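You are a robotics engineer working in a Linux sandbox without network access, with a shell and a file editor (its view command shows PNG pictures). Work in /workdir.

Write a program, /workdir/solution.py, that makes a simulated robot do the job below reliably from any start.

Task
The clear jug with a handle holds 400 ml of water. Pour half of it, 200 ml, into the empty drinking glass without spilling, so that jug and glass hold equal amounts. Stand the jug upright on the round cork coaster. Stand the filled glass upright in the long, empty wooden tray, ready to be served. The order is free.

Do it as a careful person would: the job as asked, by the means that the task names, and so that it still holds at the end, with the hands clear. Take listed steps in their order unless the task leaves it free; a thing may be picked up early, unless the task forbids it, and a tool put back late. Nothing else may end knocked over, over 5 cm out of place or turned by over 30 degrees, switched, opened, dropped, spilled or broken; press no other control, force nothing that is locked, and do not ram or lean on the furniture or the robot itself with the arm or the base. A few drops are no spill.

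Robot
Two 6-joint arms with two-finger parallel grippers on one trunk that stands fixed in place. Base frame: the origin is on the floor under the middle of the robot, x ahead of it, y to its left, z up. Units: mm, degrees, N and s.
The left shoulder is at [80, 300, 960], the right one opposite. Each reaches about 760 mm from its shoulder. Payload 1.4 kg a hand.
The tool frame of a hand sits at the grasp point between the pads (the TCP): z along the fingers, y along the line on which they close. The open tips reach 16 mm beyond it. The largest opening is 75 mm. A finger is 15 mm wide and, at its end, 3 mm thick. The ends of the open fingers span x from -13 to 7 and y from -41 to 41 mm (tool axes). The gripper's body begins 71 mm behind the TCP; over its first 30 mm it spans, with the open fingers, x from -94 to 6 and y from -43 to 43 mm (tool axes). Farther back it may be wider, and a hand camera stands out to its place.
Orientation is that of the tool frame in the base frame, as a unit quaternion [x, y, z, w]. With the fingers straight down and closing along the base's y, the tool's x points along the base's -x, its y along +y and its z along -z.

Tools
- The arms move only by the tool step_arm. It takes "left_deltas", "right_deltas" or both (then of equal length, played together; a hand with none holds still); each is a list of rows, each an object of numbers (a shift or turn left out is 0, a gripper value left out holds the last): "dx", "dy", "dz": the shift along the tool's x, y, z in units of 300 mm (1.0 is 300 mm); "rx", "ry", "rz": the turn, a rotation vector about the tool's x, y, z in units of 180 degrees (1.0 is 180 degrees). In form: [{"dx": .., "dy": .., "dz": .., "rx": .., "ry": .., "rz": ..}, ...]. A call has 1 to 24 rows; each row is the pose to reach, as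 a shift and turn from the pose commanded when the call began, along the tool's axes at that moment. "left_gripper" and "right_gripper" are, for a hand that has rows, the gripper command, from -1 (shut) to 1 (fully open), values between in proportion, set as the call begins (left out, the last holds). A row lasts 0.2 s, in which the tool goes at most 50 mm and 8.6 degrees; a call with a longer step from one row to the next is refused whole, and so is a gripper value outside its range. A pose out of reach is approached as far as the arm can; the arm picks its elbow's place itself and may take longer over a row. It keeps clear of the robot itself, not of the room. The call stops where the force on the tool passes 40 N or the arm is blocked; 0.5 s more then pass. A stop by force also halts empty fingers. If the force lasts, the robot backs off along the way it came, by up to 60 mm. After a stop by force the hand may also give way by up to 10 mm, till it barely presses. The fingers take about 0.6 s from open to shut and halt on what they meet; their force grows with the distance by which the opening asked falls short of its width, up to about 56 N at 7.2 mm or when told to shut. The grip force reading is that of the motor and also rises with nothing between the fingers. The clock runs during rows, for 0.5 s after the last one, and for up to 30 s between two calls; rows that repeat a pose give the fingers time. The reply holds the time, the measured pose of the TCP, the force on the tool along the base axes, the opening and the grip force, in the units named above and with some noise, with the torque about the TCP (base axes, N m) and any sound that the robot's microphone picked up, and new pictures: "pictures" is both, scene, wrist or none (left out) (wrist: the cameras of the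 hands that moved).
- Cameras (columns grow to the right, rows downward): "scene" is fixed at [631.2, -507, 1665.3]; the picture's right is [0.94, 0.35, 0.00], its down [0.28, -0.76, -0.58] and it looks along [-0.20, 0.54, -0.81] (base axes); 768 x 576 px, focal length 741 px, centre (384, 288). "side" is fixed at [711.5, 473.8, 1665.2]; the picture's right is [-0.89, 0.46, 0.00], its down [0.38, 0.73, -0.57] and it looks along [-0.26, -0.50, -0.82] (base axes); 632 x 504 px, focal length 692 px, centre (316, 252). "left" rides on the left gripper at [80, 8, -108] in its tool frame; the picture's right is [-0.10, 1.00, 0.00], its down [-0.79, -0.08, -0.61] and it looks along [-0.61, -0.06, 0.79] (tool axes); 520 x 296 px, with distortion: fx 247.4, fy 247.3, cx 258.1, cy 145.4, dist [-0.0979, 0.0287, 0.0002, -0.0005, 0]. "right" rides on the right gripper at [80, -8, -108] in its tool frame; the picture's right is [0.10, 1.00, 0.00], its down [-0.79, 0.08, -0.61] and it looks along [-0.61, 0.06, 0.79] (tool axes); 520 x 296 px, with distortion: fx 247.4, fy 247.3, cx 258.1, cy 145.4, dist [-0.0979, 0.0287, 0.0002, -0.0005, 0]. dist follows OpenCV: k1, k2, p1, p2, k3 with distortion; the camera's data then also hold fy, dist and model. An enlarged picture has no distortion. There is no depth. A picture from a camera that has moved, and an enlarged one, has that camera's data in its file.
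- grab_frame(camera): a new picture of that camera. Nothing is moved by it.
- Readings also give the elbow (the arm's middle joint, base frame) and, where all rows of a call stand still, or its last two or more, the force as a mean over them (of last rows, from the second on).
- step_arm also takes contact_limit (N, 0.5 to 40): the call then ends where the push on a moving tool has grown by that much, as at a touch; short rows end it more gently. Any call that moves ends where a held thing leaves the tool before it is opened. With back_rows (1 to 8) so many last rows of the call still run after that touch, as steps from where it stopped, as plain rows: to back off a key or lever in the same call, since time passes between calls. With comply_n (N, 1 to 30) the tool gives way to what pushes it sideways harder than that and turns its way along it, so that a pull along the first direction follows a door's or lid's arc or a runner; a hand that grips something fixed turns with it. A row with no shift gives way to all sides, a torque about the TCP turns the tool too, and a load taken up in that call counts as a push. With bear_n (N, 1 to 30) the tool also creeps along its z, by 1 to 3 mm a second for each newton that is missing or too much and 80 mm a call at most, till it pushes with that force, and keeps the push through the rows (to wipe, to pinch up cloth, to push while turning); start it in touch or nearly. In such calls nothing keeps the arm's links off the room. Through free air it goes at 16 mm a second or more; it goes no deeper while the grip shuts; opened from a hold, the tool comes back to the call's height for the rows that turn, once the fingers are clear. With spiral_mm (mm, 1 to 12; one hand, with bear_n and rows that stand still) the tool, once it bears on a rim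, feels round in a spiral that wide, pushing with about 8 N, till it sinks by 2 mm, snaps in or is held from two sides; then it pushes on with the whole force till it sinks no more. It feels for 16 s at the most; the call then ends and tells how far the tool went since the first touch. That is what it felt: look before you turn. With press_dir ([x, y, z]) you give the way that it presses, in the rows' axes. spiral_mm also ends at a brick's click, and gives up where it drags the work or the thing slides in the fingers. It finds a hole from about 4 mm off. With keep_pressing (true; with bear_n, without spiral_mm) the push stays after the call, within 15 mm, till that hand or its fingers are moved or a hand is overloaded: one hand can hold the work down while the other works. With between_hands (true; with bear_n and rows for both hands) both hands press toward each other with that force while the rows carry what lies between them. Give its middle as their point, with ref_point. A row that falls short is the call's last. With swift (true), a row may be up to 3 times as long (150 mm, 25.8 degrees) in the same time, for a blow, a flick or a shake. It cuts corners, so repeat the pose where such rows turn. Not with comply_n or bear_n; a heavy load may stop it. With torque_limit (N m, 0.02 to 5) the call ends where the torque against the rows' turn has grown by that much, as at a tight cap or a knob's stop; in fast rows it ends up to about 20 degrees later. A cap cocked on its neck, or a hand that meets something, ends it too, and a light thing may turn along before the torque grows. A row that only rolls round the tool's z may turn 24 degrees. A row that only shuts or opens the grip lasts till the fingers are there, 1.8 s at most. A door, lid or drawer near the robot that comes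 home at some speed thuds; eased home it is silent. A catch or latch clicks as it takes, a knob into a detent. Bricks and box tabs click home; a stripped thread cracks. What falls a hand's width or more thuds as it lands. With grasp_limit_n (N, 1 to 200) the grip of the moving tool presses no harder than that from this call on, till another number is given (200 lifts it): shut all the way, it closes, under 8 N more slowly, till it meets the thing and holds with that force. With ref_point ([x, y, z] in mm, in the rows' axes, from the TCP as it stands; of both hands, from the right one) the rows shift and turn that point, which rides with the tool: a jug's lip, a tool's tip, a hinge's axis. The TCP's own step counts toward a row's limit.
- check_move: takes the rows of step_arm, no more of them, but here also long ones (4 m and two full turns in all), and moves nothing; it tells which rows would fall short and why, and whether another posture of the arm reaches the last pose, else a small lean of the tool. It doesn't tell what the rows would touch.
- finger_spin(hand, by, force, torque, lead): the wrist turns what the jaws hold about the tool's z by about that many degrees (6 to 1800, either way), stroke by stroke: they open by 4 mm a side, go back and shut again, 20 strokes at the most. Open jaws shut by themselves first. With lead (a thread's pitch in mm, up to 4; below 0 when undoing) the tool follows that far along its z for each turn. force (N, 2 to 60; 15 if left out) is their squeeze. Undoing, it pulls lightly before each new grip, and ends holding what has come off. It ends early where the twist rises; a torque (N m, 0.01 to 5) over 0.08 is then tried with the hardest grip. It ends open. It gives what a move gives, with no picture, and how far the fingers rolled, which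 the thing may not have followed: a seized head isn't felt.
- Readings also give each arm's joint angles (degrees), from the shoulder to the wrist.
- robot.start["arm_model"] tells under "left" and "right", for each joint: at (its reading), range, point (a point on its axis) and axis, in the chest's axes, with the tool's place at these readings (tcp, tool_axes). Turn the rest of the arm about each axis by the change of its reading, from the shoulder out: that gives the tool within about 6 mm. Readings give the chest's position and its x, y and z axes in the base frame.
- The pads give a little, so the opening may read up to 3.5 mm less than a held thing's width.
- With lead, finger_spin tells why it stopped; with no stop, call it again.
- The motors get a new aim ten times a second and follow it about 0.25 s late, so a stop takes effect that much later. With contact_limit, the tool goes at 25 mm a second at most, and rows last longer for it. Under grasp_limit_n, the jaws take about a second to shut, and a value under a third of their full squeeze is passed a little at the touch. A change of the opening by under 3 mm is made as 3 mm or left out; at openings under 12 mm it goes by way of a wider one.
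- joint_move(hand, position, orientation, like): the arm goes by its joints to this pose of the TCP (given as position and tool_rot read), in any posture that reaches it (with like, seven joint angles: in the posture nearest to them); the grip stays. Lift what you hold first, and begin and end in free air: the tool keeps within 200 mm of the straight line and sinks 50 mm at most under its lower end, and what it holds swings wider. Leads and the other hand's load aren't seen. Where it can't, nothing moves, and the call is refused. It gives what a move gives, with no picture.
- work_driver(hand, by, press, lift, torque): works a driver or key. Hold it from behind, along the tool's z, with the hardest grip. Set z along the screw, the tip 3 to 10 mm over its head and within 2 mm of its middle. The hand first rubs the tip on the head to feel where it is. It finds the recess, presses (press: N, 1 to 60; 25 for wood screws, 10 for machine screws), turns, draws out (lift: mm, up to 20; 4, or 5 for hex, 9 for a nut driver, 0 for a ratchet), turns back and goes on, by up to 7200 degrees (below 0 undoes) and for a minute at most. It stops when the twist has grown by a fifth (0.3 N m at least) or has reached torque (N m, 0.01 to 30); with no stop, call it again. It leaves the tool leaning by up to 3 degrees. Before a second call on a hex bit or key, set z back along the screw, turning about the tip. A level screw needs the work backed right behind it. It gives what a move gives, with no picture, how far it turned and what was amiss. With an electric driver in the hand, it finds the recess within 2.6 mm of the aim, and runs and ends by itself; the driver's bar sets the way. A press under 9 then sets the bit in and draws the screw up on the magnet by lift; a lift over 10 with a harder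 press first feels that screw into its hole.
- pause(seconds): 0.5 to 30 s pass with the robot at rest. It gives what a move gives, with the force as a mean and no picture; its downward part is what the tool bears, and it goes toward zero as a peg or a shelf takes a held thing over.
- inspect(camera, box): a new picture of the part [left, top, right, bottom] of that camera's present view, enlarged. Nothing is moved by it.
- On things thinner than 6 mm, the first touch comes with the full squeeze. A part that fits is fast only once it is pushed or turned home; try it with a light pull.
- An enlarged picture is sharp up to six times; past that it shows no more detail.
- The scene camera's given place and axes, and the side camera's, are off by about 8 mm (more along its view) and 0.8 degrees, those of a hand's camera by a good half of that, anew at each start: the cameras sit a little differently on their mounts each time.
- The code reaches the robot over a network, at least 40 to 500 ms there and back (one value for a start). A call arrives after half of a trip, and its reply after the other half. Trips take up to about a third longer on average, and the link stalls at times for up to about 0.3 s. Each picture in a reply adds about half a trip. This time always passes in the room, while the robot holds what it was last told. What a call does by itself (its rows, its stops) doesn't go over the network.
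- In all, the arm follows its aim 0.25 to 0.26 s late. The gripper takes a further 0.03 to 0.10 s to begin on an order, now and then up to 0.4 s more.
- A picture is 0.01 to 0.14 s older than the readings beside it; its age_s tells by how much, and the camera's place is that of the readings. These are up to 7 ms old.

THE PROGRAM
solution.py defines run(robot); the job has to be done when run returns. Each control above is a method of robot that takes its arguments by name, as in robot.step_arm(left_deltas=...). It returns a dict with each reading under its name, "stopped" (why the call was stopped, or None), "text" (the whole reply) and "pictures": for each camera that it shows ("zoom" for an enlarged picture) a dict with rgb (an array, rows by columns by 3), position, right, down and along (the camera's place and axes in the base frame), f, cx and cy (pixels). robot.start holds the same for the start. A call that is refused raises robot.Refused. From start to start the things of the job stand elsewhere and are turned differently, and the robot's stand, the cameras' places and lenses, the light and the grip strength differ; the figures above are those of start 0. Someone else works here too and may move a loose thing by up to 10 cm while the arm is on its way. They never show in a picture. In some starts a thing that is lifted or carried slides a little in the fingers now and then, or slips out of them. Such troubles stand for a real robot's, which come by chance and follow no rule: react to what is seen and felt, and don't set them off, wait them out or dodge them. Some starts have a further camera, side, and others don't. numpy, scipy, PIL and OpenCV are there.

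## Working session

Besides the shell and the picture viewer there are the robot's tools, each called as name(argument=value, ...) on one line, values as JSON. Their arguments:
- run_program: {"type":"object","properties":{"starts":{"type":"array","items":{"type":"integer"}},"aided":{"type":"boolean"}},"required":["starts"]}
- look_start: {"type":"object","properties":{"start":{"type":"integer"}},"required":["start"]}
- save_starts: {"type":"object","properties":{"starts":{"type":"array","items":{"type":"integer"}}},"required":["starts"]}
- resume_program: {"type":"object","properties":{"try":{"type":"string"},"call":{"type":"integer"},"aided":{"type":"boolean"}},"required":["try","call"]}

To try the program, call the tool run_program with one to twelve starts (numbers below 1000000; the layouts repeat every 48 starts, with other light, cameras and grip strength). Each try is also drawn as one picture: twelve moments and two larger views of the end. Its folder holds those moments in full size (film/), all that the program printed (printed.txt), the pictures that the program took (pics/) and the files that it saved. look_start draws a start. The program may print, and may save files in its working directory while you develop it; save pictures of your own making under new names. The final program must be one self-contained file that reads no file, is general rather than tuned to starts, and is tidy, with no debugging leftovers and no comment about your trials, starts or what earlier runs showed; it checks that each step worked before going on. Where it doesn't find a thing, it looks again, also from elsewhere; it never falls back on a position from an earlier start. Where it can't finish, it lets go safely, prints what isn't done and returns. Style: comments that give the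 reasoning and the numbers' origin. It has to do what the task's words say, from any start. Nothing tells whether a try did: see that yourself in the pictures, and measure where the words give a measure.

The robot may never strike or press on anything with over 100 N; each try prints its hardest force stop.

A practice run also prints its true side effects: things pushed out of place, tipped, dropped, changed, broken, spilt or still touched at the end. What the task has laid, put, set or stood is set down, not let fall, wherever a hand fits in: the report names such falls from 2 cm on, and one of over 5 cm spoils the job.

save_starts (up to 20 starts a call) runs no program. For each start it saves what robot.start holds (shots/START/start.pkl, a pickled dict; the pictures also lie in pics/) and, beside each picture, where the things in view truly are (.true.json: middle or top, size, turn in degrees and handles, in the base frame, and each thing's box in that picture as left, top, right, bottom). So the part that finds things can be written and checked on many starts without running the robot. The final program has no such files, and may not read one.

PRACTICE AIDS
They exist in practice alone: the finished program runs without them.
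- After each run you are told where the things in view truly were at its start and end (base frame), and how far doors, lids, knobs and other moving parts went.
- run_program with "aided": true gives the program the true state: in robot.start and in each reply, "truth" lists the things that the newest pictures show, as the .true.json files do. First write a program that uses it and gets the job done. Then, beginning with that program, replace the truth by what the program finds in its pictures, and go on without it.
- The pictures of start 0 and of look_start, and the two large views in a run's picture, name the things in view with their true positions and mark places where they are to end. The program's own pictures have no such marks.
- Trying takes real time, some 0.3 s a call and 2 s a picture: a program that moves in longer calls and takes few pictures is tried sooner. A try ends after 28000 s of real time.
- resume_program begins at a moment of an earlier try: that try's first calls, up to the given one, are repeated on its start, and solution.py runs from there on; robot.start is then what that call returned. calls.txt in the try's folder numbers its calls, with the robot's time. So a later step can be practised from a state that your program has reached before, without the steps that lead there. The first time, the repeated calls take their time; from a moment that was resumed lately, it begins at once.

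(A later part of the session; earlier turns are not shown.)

```bash
cd /workdir; cat src/a_head.py src/b_arm.py
```

```text
"""Shares the jug's water with the glass, stands the jug on the coaster and the glass in the tray.

The job goes in rounds. Each begins with the arms parked and a fresh look at the desk, and does the
next thing that is still to do, so a slip or a thing that someone has moved only costs a round.

- Where the right hand can't get at the handle, it carries the jug by the rim to the coaster and
  stands it there with the handle turned its way.
- It takes the jug by the handle and tips it in little steps, while the left hand's camera watches
  the lip and reads the level in the glass. Then it stands the jug on the coaster.
- The hand that has more room takes the glass by the rim and stands it in the tray.

Things are found by laying their outlines over the pictures. The arms' readings are off by some mm
and degrees, so each grip is lined up by the hand's own camera, and what is held is looked at again
on its way. Lengths are in mm and angles in degrees, in the base frame unless said otherwise.
"""
import cv2
import numpy as np
from scipy.spatial.transform import Rotation

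DESK = 750.0  # height of the desk top


class Trouble(Exception):
    """A step cannot be finished."""


# ---------------------------------------------------------------- poses
# Poses are 4 x 4 matrices. The helpers take whole arrays of them.

def shift(x, y, z):
    pose = np.zeros(np.broadcast(x, y, z).shape + (4, 4)) + np.eye(4)
    pose[..., 0, 3], pose[..., 1, 3], pose[..., 2, 3] = x, y, z
    return pose


def turn(axis, degrees):
    angle = np.radians(degrees)
    i, j = {"x": (1, 2), "y": (2, 0), "z": (0, 1)}[axis]
    pose = np.zeros(np.shape(angle) + (4, 4)) + np.eye(4)
    pose[..., i, i] = pose[..., j, j] = np.cos(angle)
    pose[..., j, i], pose[..., i, j] = np.sin(angle), -np.sin(angle)
    return pose


def rotated(vectors):
    """Turns given as rotation vectors, in degrees."""
    pose = np.zeros(np.shape(vectors)[:-1] + (4, 4)) + np.eye(4)
    pose[..., :3, :3] = Rotation.from_rotvec(vectors, degrees=True).as_matrix()
    return pose


def rotation_of(pose):
    return Rotation.from_matrix(pose[..., :3, :3]).as_rotvec(degrees=True)


def pointing(heading, pitch):
    """Fingers along this compass heading, pitched down, closing level."""
    return turn("z", heading) @ turn("y", 90 + np.asarray(pitch))


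def standing(x, y, yaw=0.0, z=DESK):
    return shift(x, y, z) @ turn("z", yaw)


def moved(pose, points):
    """Points (n, 3) carried by poses (..., 4, 4), as (..., n, 3)."""
    return np.asarray(points, float) @ np.swapaxes(pose[..., :3, :3], -1, -2) + pose[..., None, :3, 3]


def between(first, last, count=25):
    """Poses along the straight line and the shortest turn from one pose to another."""
    share = np.linspace(0, 1, count)[:, None]
    place = shift(*((1 - share) * first[:3, 3] + share * last[:3, 3]).T)
    return place @ rotated(share * rotation_of(last @ inverse(first))) @ shift(*-first[:3, 3]) @ first


def wrapped(degrees):
    return (np.asarray(degrees) + 180) % 360 - 180


def bearing(vector):
    return np.degrees(np.arctan2(vector[..., 1], vector[..., 0]))


def distance(first, last):
    """How far apart two poses are, seen from above."""
    return np.linalg.norm((first - last)[..., :2, 3], axis=-1)


def angle_between(first, last):
    return np.linalg.norm(rotation_of(inverse(first) @ last), axis=-1)


def choices(*ranges):
    """Every combination of the ranges, as one flat array for each."""
    return [grid.ravel() for grid in np.meshgrid(*ranges, indexing="ij")]


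def least(*values):
    return np.min(np.broadcast_arrays(*values), axis=0)


inverse = np.linalg.inv


# ---------------------------------------------------------------- the arms

SHUT = 2.0  # empty fingers read less than this; the thinnest wall, 2.5 mm and curved, reads over 4


class Arm:
    """One arm: its kinematics in closed form, and moves that allow for its soft joints.

    Joints here: base yaw, upper arm over level, elbow, wrist pitch, wrist yaw and roll.
    Lengths and ranges are those of robot.start["arm_model"], put into these terms.
    """
    UPPER, FORE = 264.0, 252.2
    LOW = np.array([-140, -28, -11.7, -74.2, -88, -118])
    HIGH = np.array([140, 178, 161, 101.7, 88, 118])
    BENT = 22.0  # with a straighter elbow, friction reads as a force of 40 N and stops the arm
    STIFFNESS = np.array([80, 80, 80, 10, 10, 10])  # N m/rad, from the sag under a known load
    FRICTION = np.array([0.21, 0.67, 0.3, 0.38, 0.34, 0.29])  # degrees by which a joint stops short of its order
    # x, y, z and radius in the tool frame: fingers, body, motor, camera and its rod, wrist
    HAND = np.array([*([x, side * y, z, r] for side in (-1, 1) for x, y, z, r in
                       ((-3, 30, 4, 14), (-20, 28, -30, 27), (-20, 25, -85, 32), (-65, 22, -85, 34))),
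                     [-95, 0, -135, 38], [87, 0, -117, 27], [35, 0, -135, 20], [-44, 0, -160, 48]])
    RADII = np.r_[HAND[:, 3], 52, 42, 42, 48]

    def __init__(self, robot, side):
        self.robot, self.side = robot, side
        self.sign = 1 if side == "left" else -1
        self.base = np.array([60, 300 * self.sign, 960])
        self.reading = robot.start
        self.mass, self.load_at = 0.0, np.zeros(3)  # kg, and where that weighs in the tool frame
        self.aim = self.order = self.joints(self.pose)  # wanted, and told to the motors
        self.drift = np.zeros(6)  # which way each joint went last, from -1 to 1
        self.bias = np.zeros(6)  # learnt: what the joints fall short by beyond sag and friction

    @property
    def pose(self):
        pose = shift(*self.reading[self.side + "_position"])
        pose[:3, :3] = Rotation.from_quat(self.reading[self.side + "_tool_rot"]).as_matrix()
        return pose

    @property
    def target(self):
        return self.frames(self.aim)[-1]

    @property
    def opening(self):
        return self.reading[self.side + "_opening"]

    def frames(self, joints):
        """The frames of the six joints, then that of the tool."""
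        q = np.moveaxis(joints, -1, 0)
        links = (shift(*self.base) @ turn("z", q[0]), shift(20, 0, 0) @ turn("y", -q[1]),
                 shift(self.UPPER, 0, 0) @ turn("y", q[2]), shift(self.FORE, 0, 0) @ turn("y", q[3]),
                 shift(74, 0, 0) @ turn("z", q[4]), turn("y", 90) @ turn("z", q[5]), shift(44.3, 0, 166.5))
        frames = [links[0]]
        for link in links[1:]:
            frames.append(frames[-1] @ link)
        return frames

    def joints(self, pose):
        """Joint angles for tool poses. Out of reach, the elbow comes out bent backwards."""
        wrist = moved(pose, [[-44.3, 0, -166.5]])[..., 0, :] - self.base
        yaw = bearing(wrist)
        local = turn("z", -yaw) @ pose
        pitch = np.arctan2(-local[..., 2, 2], local[..., 0, 2])
        sideways = np.degrees(np.arcsin(np.clip(local[..., 1, 2], -1, 1)))
        rest = turn("y", -90) @ turn("z", -sideways) @ turn("y", -np.degrees(pitch)) @ local
        out = np.hypot(wrist[..., 0], wrist[..., 1]) - 20 - 74 * np.cos(pitch)
        up = wrist[..., 2] + 74 * np.sin(pitch)
        cosine = (out ** 2 + up ** 2 - self.UPPER ** 2 - self.FORE ** 2) / (2 * self.UPPER * self.FORE)
        elbow = np.arccos(np.clip(cosine, -1, 1)) - np.maximum(cosine - 1, 0) * 3
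        upper = np.arctan2(up, out) + np.arctan2(self.FORE * np.sin(elbow), self.UPPER + self.FORE * np.cos(elbow))
        return np.stack([yaw, *np.degrees([upper, elbow, pitch - elbow + upper]), sideways, bearing(rest[..., 0])], -1)

    def sag(self, joints, mass, load_at):
        """What to add to the joints so that a load bends them back to where they should be."""
        frames = self.frames(joints)
        load = (frames[-1][..., :3, :3] @ load_at[..., None])[..., 0] + frames[-1][..., :3, 3]
        levers = [sign * np.cross(frame[..., :3, axis], load - frame[..., :3, 3])[..., 2]
                  for frame, axis, sign in zip(frames, (2, 1, 1, 1, 2, 2), (1, -1, 1, 1, 1, 1))]
        return np.degrees(9.81e-3 * np.asarray(mass)[..., None] * np.stack(levers, -1) / self.STIFFNESS)

    def droop(self, joints, mass, load_at):
        """How many mm a load pulls the tool from its order."""
        ordered = self.frames(joints + self.sag(joints, mass, load_at))[-1]
        return np.linalg.norm((ordered - self.frames(joints)[-1])[..., :3, 3], axis=-1)

    def balls(self, joints):
        """Centres of the balls that stand for the hand and forearm; their radii are RADII."""
        frames = self.frames(joints)
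        forearm = moved(frames[2], [[x, 0, 0] for x in (0, 85, 170, self.FORE)])
        return np.concatenate([moved(frames[-1], self.HAND[:, :3]), forearm], -2)

    def margin(self, joints):
        """Degrees left to the nearest joint end. A nearly straight elbow counts as an end."""
        return np.minimum(np.minimum(joints - self.LOW, self.HIGH - joints).min(-1), 1.25 * (joints[..., 2] - self.BENT) + 5)

    def follow(self, path, pace=30.0, mass=None, learn=True):
        """Goes along joint angles, by at most pace mm a row, while the load changes to mass."""
        mass = self.mass if mass is None else mass
        masses = np.linspace(self.mass, mass, len(path)) if np.isscalar(mass) else mass
        if self.mass and np.maximum(self.LOW - path, path - self.HIGH).max() > 8:  # the load would be tipped
            raise Trouble(f"the {self.side} arm can't follow with its load")
        allowance = self.sag(path, masses, self.load_at)
        for k, move in enumerate(np.diff([self.joints(self.pose), *path], axis=0)):
            self.drift = np.clip(self.drift + move / (1.2 * self.FRICTION), -1, 1)
            allowance[k] += self.FRICTION * self.drift
        orders = path + allowance + self.bias
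        orders[:, 1:4] += (self.BENT - orders[:, 2:3]).clip(0) * [0.49, 1, -0.51]  # draws the wrist straight back
        orders = np.vstack([self.order, orders.clip(self.LOW + 1, self.HIGH - 1)])
        poses = self.frames(orders)[-1]
        steps = inverse(poses[:-1]) @ poses[1:]
        # A row may go 50 mm or 8.6 degrees, so a degree counts as 6 mm.
        way = np.maximum(np.linalg.norm(steps[:, :3, 3], axis=1), 6 * np.linalg.norm(rotation_of(steps), axis=1))
        way = np.r_[0, np.cumsum(way + 1e-6)]
        count = int(way[-1] / pace) + 3
        speed = np.minimum(1, np.minimum(np.arange(count) + 1, count - np.arange(count)) / 3)  # eases in and out
        marks = np.cumsum(speed) / speed.sum() * way[-1]
        orders, aims = (np.stack([np.interp(marks, way, column) for column in joints.T], -1)
                        for joints in (orders, np.vstack([self.aim, path])))
        under = np.linalg.norm((self.frames(orders)[-1] - self.frames(aims)[-1])[:, :3, 3], axis=1)
        for rows in np.array_split(np.arange(count), -(-count // 24)):
            part = orders[rows]
            # Rows that end with the tool far under its order, by some 33 mm and 3 mm for each newton, are taken
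            # for blocked, and the arm then sinks with its load. Moves by the joints aren't judged so.
            if masses[-1] and under[rows[-1]] > 29 + 32 * masses[-1]:
                for piece in np.array_split(part, -(-len(part) // 4)):
                    self.swing(piece[-1])
                    self.check()
                self.wait(0.8)  # they leave a stretched arm swaying by up to 30 mm, for about one period
            else:
                steps = inverse(self.frames(self.order)[-1]) @ self.frames(part)[-1]
                deltas = np.c_[steps[:, :3, 3] / 300, rotation_of(steps) / 180]
                self.step([dict(zip(("dx", "dy", "dz", "rx", "ry", "rz"), row)) for row in deltas.tolist()])
                self.order = part[-1]
        self.aim, self.mass = path[-1], masses[-1]
        if learn:
            self.bias = np.clip(self.order - allowance[-1] - self.joints(self.pose), -6, 6)

    def step(self, rows, **options):
        self.reading = self.robot.step_arm(**{self.side + "_deltas": rows}, **options)
        self.check()

    def swing(self, order):
        pose = self.frames(order)[-1]
        self.reading = self.robot.joint_move(
            hand=self.side, position=pose[:3, 3].tolist(), like=self.reading[self.side + "_joint angles"],
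            orientation=Rotation.from_matrix(pose[:3, :3]).as_quat().tolist())
        self.order = order

    def check(self):
        """A stop drops the motors' order for one that isn't told, so they are then given a known one again."""
        reason = self.reading["stopped"] or "out of reach" in self.reading["text"] and "it can't get there"
        if reason:
            self.wait(0.5)
            self.mass *= self.opening > SHUT
            self.aim, self.bias, self.drift = self.joints(self.pose), np.zeros(6), np.zeros(6)
            self.swing(self.aim + self.sag(self.aim, self.mass, self.load_at))
            raise Trouble(f"the {self.side} arm stopped: {reason}")

    def straight(self, pose, **options):
        self.follow(self.joints(between(self.target, pose)), **options)

    def settle(self):
        """Takes out what the last move fell short by."""
        self.follow(self.aim[None])

    def wait(self, seconds):
        self.reading = self.robot.pause(seconds=seconds)

    def relax(self):
        """Orders the arm to where it stands, so that it doesn't spring when the fingers let go."""
        self.mass, self.bias, self.drift = 0.0, np.zeros(6), np.zeros(6)
        self.follow(self.joints(self.pose)[None], pace=10, learn=False)

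    def grip(self, opening):
        self.step([{}], **{self.side + "_gripper": opening / 37.5 - 1})
```

```bash
cd /workdir; cat src/e_job.py | head -420
```

```text
# ---------------------------------------------------------------- the job

THINGS = ("coaster", "tray", "jug", "glass")
EMPTY = {"jug": 0.32, "glass": 0.22}  # kg, from how far they bend the arm
STANDS_ON = {"jug": 6, "glass": 4}  # the coaster's thickness, and that of the tray's floor
STATED = 400.0  # ml in the jug, by the task
OFF_COASTER = 16.0  # so far from the coaster's middle, the jug's foot of radius 44 overhangs it by 10 mm
ROUNDS = 14  # the job takes two to four; the rest are for slips and things that get moved


class Pouring:
    """The right hand tips the jug over the glass while the left hand's camera watches both."""

    def __init__(self, job, heading, floor, slant):
        self.job, self.hold, self.arm, self.glass = job, job.hold, job.right, job.places["glass"]
        self.heading, self.floor, self.slant, self.tilt = heading, floor, slant, READY
        self.righting = np.eye(4)  # sets the camera's place right, by the glass that stands before it
        self.dry = 0.0  # lines in the empty glass that could pass for the water's edge

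    def poses(self, tilts):
        return pouring(self.glass, self.heading, tilts, self.floor, self.slant)

    def view(self, points):
        view = self.job.eyes.hand(self.job.left, points)
        view.camera = self.righting @ view.camera
        return view

    def jug_view(self):
        return self.view(moved(self.hold.pose, np.vstack([ring(60, 182), ring(50, 70)])))

    def glass_view(self):
        view = self.view(around("glass", self.glass, 12))
        if view.rate("glass", self.glass, 0.7 * view.scale(self.glass[:3, 3]), 2) < 0.2:
            raise Trouble("the glass has been moved")
        return view

    def miss(self, pose):
        """How far the lip of a jug at this pose is from its place."""
        return np.linalg.norm(moved(pose, [LIP]) - moved(self.poses(self.tilt), [LIP]))

    def strayed(self):
        """Whether the lip has left its place. It may be 25 mm off before the stream meets the rim."""
        pose, rating = self.jug_view().fit("jug", self.hold.pose, 5, 5, 2.5, self.arm.pose[:3, 3])
        return rating < 0.18 or self.miss(pose) > 17

    def level(self):
        """Reads the ml in the glass off the edge of the water, and tells whether that showed."""
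        heights, clarity = self.glass_view().water("glass", self.glass)
        amounts = np.array([volume("glass", height) for height in heights])
        # The level only rises, and by little from one look to the next.
        clarity = (clarity - 0.7 * self.dry) * (amounts > self.job.poured - 20) * (amounts < self.job.poured + 110)
        if clarity.max() > 0.22:
            self.job.poured = amounts[clarity.argmax()]
        return clarity.max() > 0.22

    def tip(self, tilt, pace=12):
        poses, self.tilt = self.poses(np.linspace(self.tilt, tilt, 12)), tilt
        self.hold.mass = self.job.mass("jug")
        self.arm.follow(self.arm.joints(poses @ self.hold.grip), pace=pace, mass=self.hold.mass, learn=False)

    def aim(self, tilt, within):
        """Brings the lip to its place, at a tilt at which nothing runs yet."""
        for count in range(5):
            pose = self.job.eyes.held(self.hold, self.jug_view())
            if pose is None:
                raise Trouble("the jug's mouth is not to be seen")
            self.job.hangs(pose)
            self.job.check_handle()
            if self.tilt == tilt and self.miss(pose) < within + count:
                return
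            self.glass_view()
            self.tilt, self.slant = tilt, self.job.plan.pouring_slant(self.hold, self.heading, self.floor)
            self.arm.straight(self.poses(tilt) @ self.hold.grip, pace=12)
        raise Trouble("the lip doesn't come to rest over the glass")

    def stream(self, goal):
        """Tips the jug by little steps till the glass seems to hold goal. Tells whether the lip kept its place."""
        job, last, then, late = self.job, self.job.poured, 0.0, 4.0
        while True:
            self.level()
            now = self.arm.reading["clock"]
            rate, left = max(0, job.poured - last) / (now - then), goal - job.poured
            last, then = job.poured, now
            if left < rate:
                return True
            if self.strayed():
                return False
            # Water comes at 64 degrees, and each further degree lets out 17 ml.
            due = 63 + job.poured / 17 + (STATED - 2 * job.half()) / 17
            late = self.tilt - due if rate > 2 else late  # the tilt is only known to some degrees
            if self.tilt > due + late + 5:
                raise Trouble("the water in the glass is not seen to rise")
            # A step is as big as will bring a third of what is missing, less what is still running.
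            step = max(np.clip((left / 3 + 4 - rate) / 17, 0, 1.1), min(2, due - 2 - self.tilt) * (rate < 1))
            if step > 0.1:
                self.tip(self.tilt + step)
            else:
                self.arm.wait(0.5)

    def run(self, righting):
        self.righting, job, goal = righting, self.job, self.job.half()
        try:
            for tilt, within in ((38, 18), (48, 10), (56, 6)):
                self.aim(tilt, within)
            if not job.poured:
                self.dry = self.glass_view().water("glass", self.glass)[1].clip(0)
            for _ in range(5):
                # Waves lift the water's edge by some ml, and some ml more run while the jug tips back.
                # The two about cancel, but the last word is a picture of still water.
                steady = self.stream(goal)
                self.tip(max(56, self.tilt - 8) if steady else 56, 30)
                self.arm.wait(2.5)
                job.shared = self.level() and job.poured > goal - 8
                if job.shared:
                    break
                if not steady:
                    self.aim(56, 6)
        finally:
            self.tip(READY, 40)


class Job:
    def __init__(self, robot):
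        self.robot = robot
        self.arms = self.left, self.right = Arm(robot, "left"), Arm(robot, "right")
        self.eyes = Eyes(robot, self.arms)
        self.places = {}  # the things that stand on the desk
        self.plan = Planner(self.arms, self.places, self.eyes.shown)
        lenses = [camera.given[:3, 3] for camera in self.eyes.cameras]
        self.parking = {arm: self.plan.parking(arm, lenses) for arm in self.arms}
        self.hold = None  # set while fingers are at a vessel
        self.inside = False  # they have gone on to straddle its wall or handle
        self.view = None  # the last close look at a standing vessel
        self.fills = []  # measures of what the jug held at first
        self.poured = 0.0
        self.shared = self.spilled = False
        self.surveyed = False  # all things have been seen standing since a hand last took one

    def mass(self, name):
        return EMPTY[name] + (STATED - self.poured if name == "jug" else self.poured) / 1000

    # ------------------------------------------------------------ looking

    def travel(self, arm, pose, least_room=-8):
        room, route = self.plan.route(arm, pose)
        if room < least_room:
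            raise Trouble(f"something is in the {arm.side} arm's way")
        arm.follow(route, pace=40)

    def park(self, arm):
        if distance(arm.target, self.parking[arm]) > 1:
            self.travel(arm, self.parking[arm], -np.inf)
            arm.grip(75)

    def covered(self):
        """Whether the jug stands or hangs over the coaster, which then shows dimly and bent, or not at all."""
        jug = self.jug()
        return jug is not None and "coaster" in self.places and distance(jug, self.places["coaster"]) < 60

    def jug(self):
        return self.hold.pose if self.hold and self.hold.name == "jug" else self.places.get("jug")

    def refresh(self):
        """Takes each thing's place from the surest fixed camera that has seen it."""
        heights = dict.fromkeys(THINGS, DESK)
        if len(self.places.keys() & {"coaster", "tray"}) == 2:
            for name in self.places.keys() & STANDS_ON:
                heights[name] += STANDS_ON[name] * (self.off_goal(name) < 40)
        self.eyes.match(heights)
        for name, z in heights.items():
            if self.eyes.seers(name):
                self.places[name] = self.eyes.seers(name)[0].place(name, z)
            elif name in self.places:
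                self.places[name] = standing(*self.places[name][:2, 3], heading_of(self.places[name]), z)

    def track(self, names=None):
        """Follows the standing things by the fixed cameras, or looks for the named ones anywhere.

        Tells for each whether it is "still", "moved" or, with None, not seen.
        """
        found, wides = {}, {}
        for name in names or [name for name in THINGS if name in self.places]:
            slack = 25 if name == "coaster" and self.covered() else 10
            jug = self.jug() if found.get("jug", True) else None
            found[name] = self.eyes.find(name, self.places.get(name), bool(names), jug, slack, wides)
            self.refresh()
        return found

    def survey(self):
        """Finds all things anew; a hand goes to look for what the fixed cameras don't see."""
        self.surveyed = False
        for name, found in self.track(THINGS).items():
            if not found and not (name == "coaster" and self.covered()):
                self.eyes.forget(name)
                self.seek(name)
        self.refresh()
        self.surveyed = True

    def seek(self, name):
        """Looks over the desk from several sides, with the hand well above all that stands there."""
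        for arm, x, y, heading in ((self.right, 300, -120, 0), (self.left, 300, 120, -10), (self.right, 330, -330, 45),
                                   (self.left, 330, 330, -50), (self.right, 430, -60, 10), (self.left, 240, 0, -30)):
            self.travel(arm, shift(x, y, 985) @ pointing(heading, 80))
            self.eyes.calibrate(arm)
            found = self.track([name])[name]
            for guess in [] if found else self.eyes.hand(arm).search(name, 4):
                place, _, rating = self.locate(arm, name, guess, 15)
                found = rating > 0.45 and (name != "glass" or distance(place, self.places["jug"]) > 70)
                if found:
                    self.places[name] = place
                    self.refresh()
                    break
            self.park(arm)
            if found:
                return
        raise Trouble(f"the {name} is not to be seen standing anywhere")

    def locate(self, arm, name, guess, doubt):
        """A standing thing by a hand's camera: its place, the tilted pose that it shows in, and the rating.

        The hand is truly turned some degrees from its reading, so the thing seems to lean. Standing
        it upright about the fingertips takes that error out.
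        """
        self.view = self.eyes.hand(arm, around(name, guess, 1.5 * doubt))
        self.view.level = self.poured and level_of("glass", self.poured)
        seen, rating = self.view.fit_standing(name, guess, doubt, 11, 3, arm.pose[:3, 3])
        return levelled(seen, arm.pose[:3, 3]), seen, rating

    def correct(self, name, place):
        """Sets the fixed cameras right by where a hand has found a thing."""
        before, seers = self.places[name], self.eyes.seers(name)
        known = seers and seers[0].doubt < 6
        self.places[name] = standing(*place[:2, 3], heading_of(place), before[2, 3])
        for camera in seers:
            camera.learn(name, self.places[name])
        self.refresh()
        # What only a hand has seen goes along, once the change is due to the arms' errors and not the cameras'.
        for other in self.places:
            if known and not self.eyes.seers(other):
                self.places[other] = shift(*(self.places[name] - before)[:3, 3]) @ self.places[other]

    def confirm(self, name, place, rating):
        """Checks that nothing has been moved, and that the fixed cameras agree with a hand's look."""
        found = self.track()
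        shifted = [other for other in found if found[other] == "moved"]
        if shifted or distance(place, self.places[name]) > 30:
            raise Trouble(f"the {(shifted or [name])[0]} has been moved")
        if rating < 0.18 and not found[name]:  # stray lines reach that rating, so it takes a second witness
            raise Trouble(f"the {name} is not surely before the hand")
        self.correct(name, place)

    def off_goal(self, name):
        """How far the jug is from the coaster's middle, or the glass from the room that it has in the tray."""
        if name == "jug":
            return distance(self.places["jug"], self.places["coaster"])
        local = (inverse(self.places["tray"]) @ self.places["glass"])[:2, 3]
        return np.linalg.norm((abs(local) - [86, 26]).clip(0))  # half the tray's floor, less the foot's radius

    # ------------------------------------------------------------ taking and standing

    def look(self, hold):
        """Looks at a vessel from where the hand will come, and gives its place as this arm reckons it."""
        arm, name = hold.arm, hold.name
        self.travel(arm, self.plan.viewpoint(arm, name, bearing((self.places[name] @ hold.grip)[:3, 2])))
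        self.eyes.calibrate(arm)
        place, seen, rating = self.locate(arm, name, self.places[name], 18)
        if name == "glass" and rating > 0.2 and self.slopped(seen):
            place, seen, rating = self.locate(arm, name, self.places[name], 18)
        if rating < (0.25 if self.spilled else 0.35):  # a puddle blurs the lines of the foot
            raise Trouble(f"the {name} is not where it was")
        if name == "jug" and not self.poured:
            self.measure_fill(seen)
        if distance(place, self.places[name]) > 25:
            # Either it was moved while the arm hid it, or the fixed cameras are far off.
            self.park(arm)
            if self.track()[name] == "still" or not self.eyes.seers(name):
                for camera in self.eyes.cameras:
                    camera.distrust()
                self.correct(name, place)
        self.confirm(name, place, rating)
        return place

    def take(self, hold, place):
        """Looks at a vessel from just outside the grip until the hand is lined up, and takes it up."""
        arm, name = hold.arm, hold.name
        # Jaws that stand this wide pass the bar or the wall with some 10 or 20 mm to spare.
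        arm.grip(32 if hold.by_handle else 44)
        self.travel(arm, hold.outside(place @ hold.grip))
        self.hold = hold
        for count in range(5):
            arm.settle()
            found, seen, rating = self.locate(arm, name, place, 9)
            if rating < 0.11:
                raise Trouble(f"the {name} is not before the hand")
            wanted = found @ hold.grip
            wanted[:3, :3] = (seen @ hold.grip)[:3, :3]
            miss = np.linalg.norm((hold.outside(wanted) - arm.pose)[:3, 3])
            if miss > 40:
                raise Trouble(f"the {name} has been moved")
            # So near, the fingers hide much and sights scatter by some mm, so later ones count by half.
            place, hand = (between(place, found, 3)[1], between(hand, wanted, 3)[1]) if count else (found, wanted)
            if miss < (10 if count else 7):
                break
            arm.straight(hold.outside(hand), pace=15)
        else:
            raise Trouble(f"the hand doesn't come to rest before the {name}")
        self.confirm(name, place, rating)
        self.inside, self.surveyed = True, False
        arm.straight(hand, pace=8)
        arm.settle()
        arm.grip(0)
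        # The handle's bar is 15 mm wide. On a curved wall the flat pads stand some mm wider than it is thick.
        if not (10 < arm.opening < 21 if hold.by_handle else SHUT < arm.opening < 22):
            raise Trouble(f"the fingers missed the {name}")
        arm.relax()
        hold.home = self.places.pop(name)
        hold.grip = hold.planned = inverse(standing(*hold.home[:2, 3], heading_of(place), hold.home[2, 3])) @ arm.pose
        self.eyes.forget(name)
        arm.load_at = (inverse(hold.grip) @ WEIGHS_AT[name])[:3]
        # The arm first takes up the load where it stands, and lifts a little more for the sag between the pads.
        lift = arm.joints(between(arm.target, shift(0, 0, DESK + LIFT[name] + 6 - hold.home[2, 3]) @ arm.target))
        arm.follow(np.vstack([[arm.aim] * 9, lift]), pace=8, learn=False,
                   mass=np.r_[np.linspace(0, hold.mass, 9), np.full(len(lift), hold.mass)])

    def hangs(self, pose):
        """Corrects the grip by how the held vessel is seen to hang; it sags and slides in the fingers."""
        self.hold.grip = inverse(pose) @ self.hold.arm.pose

    def review(self):
        """Looks at the held vessel and at the standing things. Tells whether these are where they were."""
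        self.hold.arm.settle()
        pose = self.eyes.held(self.hold)
        if pose is not None:
            self.hangs(pose)
        return "moved" not in self.track().values()

    def carry(self, way):
        """Takes the held vessel along a way, with a look after each stage. Gives up where something has changed."""
        hold, arm, grip = self.hold, self.hold.arm, self.hold.grip
        margin = min(GOOD, arm.margin(arm.joints(way @ grip)).min())
        while len(way) > 1:
            stage = self.plan.stage(hold, way)
            arm.follow(arm.joints(stage @ hold.grip), pace=20 if hold.by_handle else 10)
            way = way[len(stage) - 1:]
            if (not self.review() or angle_between(grip, hold.grip) > 12
                    or arm.margin(arm.joints(way @ hold.grip)).min() < margin - 10):
                return False
        return True

    def deliver(self):
        """Carries the held vessel to its goal, looks whether it hangs right over it, and stands it there."""
        hold, arm, arrived = self.hold, self.hold.arm, False
        self.review()
        for count in range(9):
            if not arrived:
                room, end, way = self.plan.delivery(hold, self.liking(hold.name))
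                arrived = self.carry(way)
            # A grip that has changed may have taken the room that the plan counted on.
            elif self.plan.loaded(hold, np.array([way[-1], end]), skip=["tray"]).min() < min(room, GOOD) - 7:
                arrived = False
            elif (distance(hold.pose, way[-1]) < 6 + count
                  and np.linalg.norm(rotation_of(inverse(way[-1]) @ hold.pose)[:2]) < 3.5 + count / 2):
                return self.lower(end)
            else:
                arrived = self.carry(between(arm.target @ inverse(hold.grip), way[-1]))
        raise Trouble(f"the {hold.name} doesn't come to rest over its place")

    def lower(self, end):
        """Lowers the held vessel till the hand no longer follows, and eases the arm of its load there.

        The steps are small, as the soft wrist shoves the foot aside by as much as it is ordered too low.
        """
        arm, lags = self.hold.arm, []
        for height in range(12, -50, -5):
            arm.straight(shift(0, 0, height) @ end @ self.hold.grip, pace=6, learn=False)
            lags.append(arm.pose[2, 3] - arm.target[2, 3])
            if lags[-1] > min(lags) + 4:
                break
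        touch = arm.joints(shift(0, 0, lags[-1] - 3) @ arm.target)
        arm.follow(np.array([touch] * 9), pace=6, mass=0.0, learn=False)
        self.withdraw()

    def withdraw(self):
        """Opens the fingers and draws them clear of the vessel."""
        hold, arm = self.hold, self.hold.arm
        place = self.places.setdefault(hold.name, standing(*hold.pose[:2, 3], heading_of(hold.pose)))
        if self.inside:
            arm.relax()
            arm.grip(32 if hold.by_handle else 44)
            # A jug that rocks flat may bring its handle deeper in between the fingers.
            deeper = min(0, (inverse(arm.pose) @ place @ HANDLE_GRIP)[2, 3]) if hold.by_handle else 0
            arm.straight(hold.outside(arm.target) @ shift(0, 0, deeper), pace=10)
        self.hold, self.inside = None, False
        above = shift(0, 0, 90) @ arm.target @ turn("y", 15) if hold.by_handle else shift(0, 0, 15) @ arm.target
        if arm.margin(arm.joints(between(arm.target, above))).min() > -8:
            arm.straight(above)

    def clear(self):
        """Ends whatever the hands are at, safely, and takes them out of the way."""
        hold = self.hold
        if hold and hold.arm.mass and hold.arm.opening > SHUT:
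            self.park(self.left if hold.arm is self.right else self.right)
            self.deliver()
        elif hold:
            self.withdraw()
        for arm in self.arms:
            self.park(arm)

    def let_go(self):
        """The last resort: whatever is still held is stood down right below where it hangs."""
        for _ in range(3):
            try:
                if self.hold and self.hold.arm.mass:
                    self.lower(standing(*self.hold.pose[:2, 3], heading_of(self.hold.pose)))
                return self.clear()
            except (Trouble, self.robot.Refused) as trouble:
                print(f"Trouble: {trouble}.")
```

```bash
cd /workdir; cat src/e_job.py | tail -n +420
```

```text
    # ------------------------------------------------------------ pouring

    def measure_fill(self, seen):
        heights, clarity = self.view.water("jug", seen)
        clarity[(heights < 50) | (heights > 95)] = 0  # 280 to 540 ml; other rings are its foot and reflections
        if clarity.max() > 0.35:
            self.fills.append(volume("jug", heights[clarity.argmax()]))

    def slopped(self, seen):
        """Whether the glass has lost water, as it may in a slip. From over it, its level reads to some 6 ml."""
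        heights, clarity = self.view.water("glass", seen)
        amount = volume("glass", heights[clarity.argmax()])
        lost = clarity.max() > 0.3 and amount < self.poured - 20
        if lost:
            self.poured, self.spilled = amount, True
        return lost

    def half(self):
        """The ml to pour. The jug's level reads to within 20 ml; only beyond that does it overrule the task's figure."""
        fill = np.median(self.fills) if self.fills else STATED
        return np.interp(abs(fill - STATED), [15, 30], [STATED, fill]) / 2

    def check_handle(self):
        """The hand makes up for a jug that has swivelled a little; beyond that it is better taken anew."""
        if angle_between(self.hold.grip, self.hold.planned) > 28:
            raise Trouble("the jug has turned in the fingers")

    def approach(self):
        """Brings the jug up to the glass, wherever that stands by then."""
        self.review()
        for _ in range(5):
            self.check_handle()
            heading, floor, slant, way = self.plan.pour(self.hold)
            if self.carry(way):
                return Pouring(self, heading, floor, slant)
        raise Trouble("the jug doesn't get to the glass")

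    def pour(self):
        """Brings the jug up to the glass and the left hand's camera up to both, and pours."""
        pouring = self.approach()
        self.travel(self.left, self.plan.watch(self.left, self.hold, pouring.poses(np.array([READY, 50, 80]))))
        self.eyes.calibrate(self.left)
        place, seen, rating = self.locate(self.left, "glass", pouring.glass, 15)
        if rating < 0.35 or distance(place, pouring.glass) > 35 or self.track()["glass"] == "moved":
            raise Trouble("the glass has been moved")
        pouring.run(pouring.glass @ inverse(seen))
        self.park(self.left)

    # ------------------------------------------------------------ the whole

    def undone(self):
        undone = [] if self.shared else ["the water is not shared"]
        if not self.surveyed:
            return undone + ["jug and glass are not seen to stand where they should"]
        return (undone + ["the jug is not on the coaster"] * int(self.off_goal("jug") > OFF_COASTER)
                + ["the glass is not in the tray"] * int(self.off_goal("glass") > 10))

    def handle(self):
        return Hold(self.right, "jug", self.mass("jug"), HANDLE_GRIP, self.places.get("jug"), by_handle=True)

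    def liking(self, name):
        """A jug that is still to be poured from should be stood with its handle toward the hand."""
        return self.plan.handle_liking(self.handle()) if name == "jug" and not self.shared else None

    def next_hold(self, arms, least_room):
        """How to take the vessel that is to be moved next."""
        if not self.shared and self.plan.standing_room(self.handle(), self.places["jug"]) > least_room:
            return self.handle()
        if not self.shared or self.off_goal("jug") > OFF_COASTER:
            return self.plan.pinch("jug", self.mass("jug"), [self.right], self.liking("jug"))
        return self.plan.pinch("glass", self.mass("glass"), arms)

    def advance(self):
        """Does the next thing that is to do. The grip is chosen anew once a hand has looked."""
        hold = self.next_hold(self.arms, 0.8 * GOOD)
        place = self.look(hold)
        again = self.next_hold([hold.arm], 0.6 * GOOD)
        if again.name != hold.name:
            return
        self.take(again, between(place, self.places[hold.name], 3)[1])
        if again.by_handle:
            self.pour()
        self.deliver()


def run(robot):
    job = Job(robot)
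    for arm in job.arms:  # up first, 70 mm over the jug's rim, as nothing has been found yet
        arm.straight(shift(*arm.target[:2, 3], 990) @ pointing(bearing(arm.target[:3, 3] - arm.base), 70))
    troubles = []
    for rounds_left in range(ROUNDS, -1, -1):
        try:
            job.clear()
            job.survey()
            if not (job.undone() and rounds_left):
                break
            job.advance()
            troubles.clear()
        except (Trouble, robot.Refused) as trouble:
            print(f"Trouble: {trouble}.")
            troubles.append(str(trouble))
            if troubles.count(str(trouble)) == 4:  # the same again and again: it won't mend
                break
    job.let_go()
    faults = job.undone() + ["water has been spilled"] * int(job.spilled)
    print("Not done: " + "; ".join(faults) + "." if faults else f"Done: the glass holds {job.poured:.0f} ml.")
```

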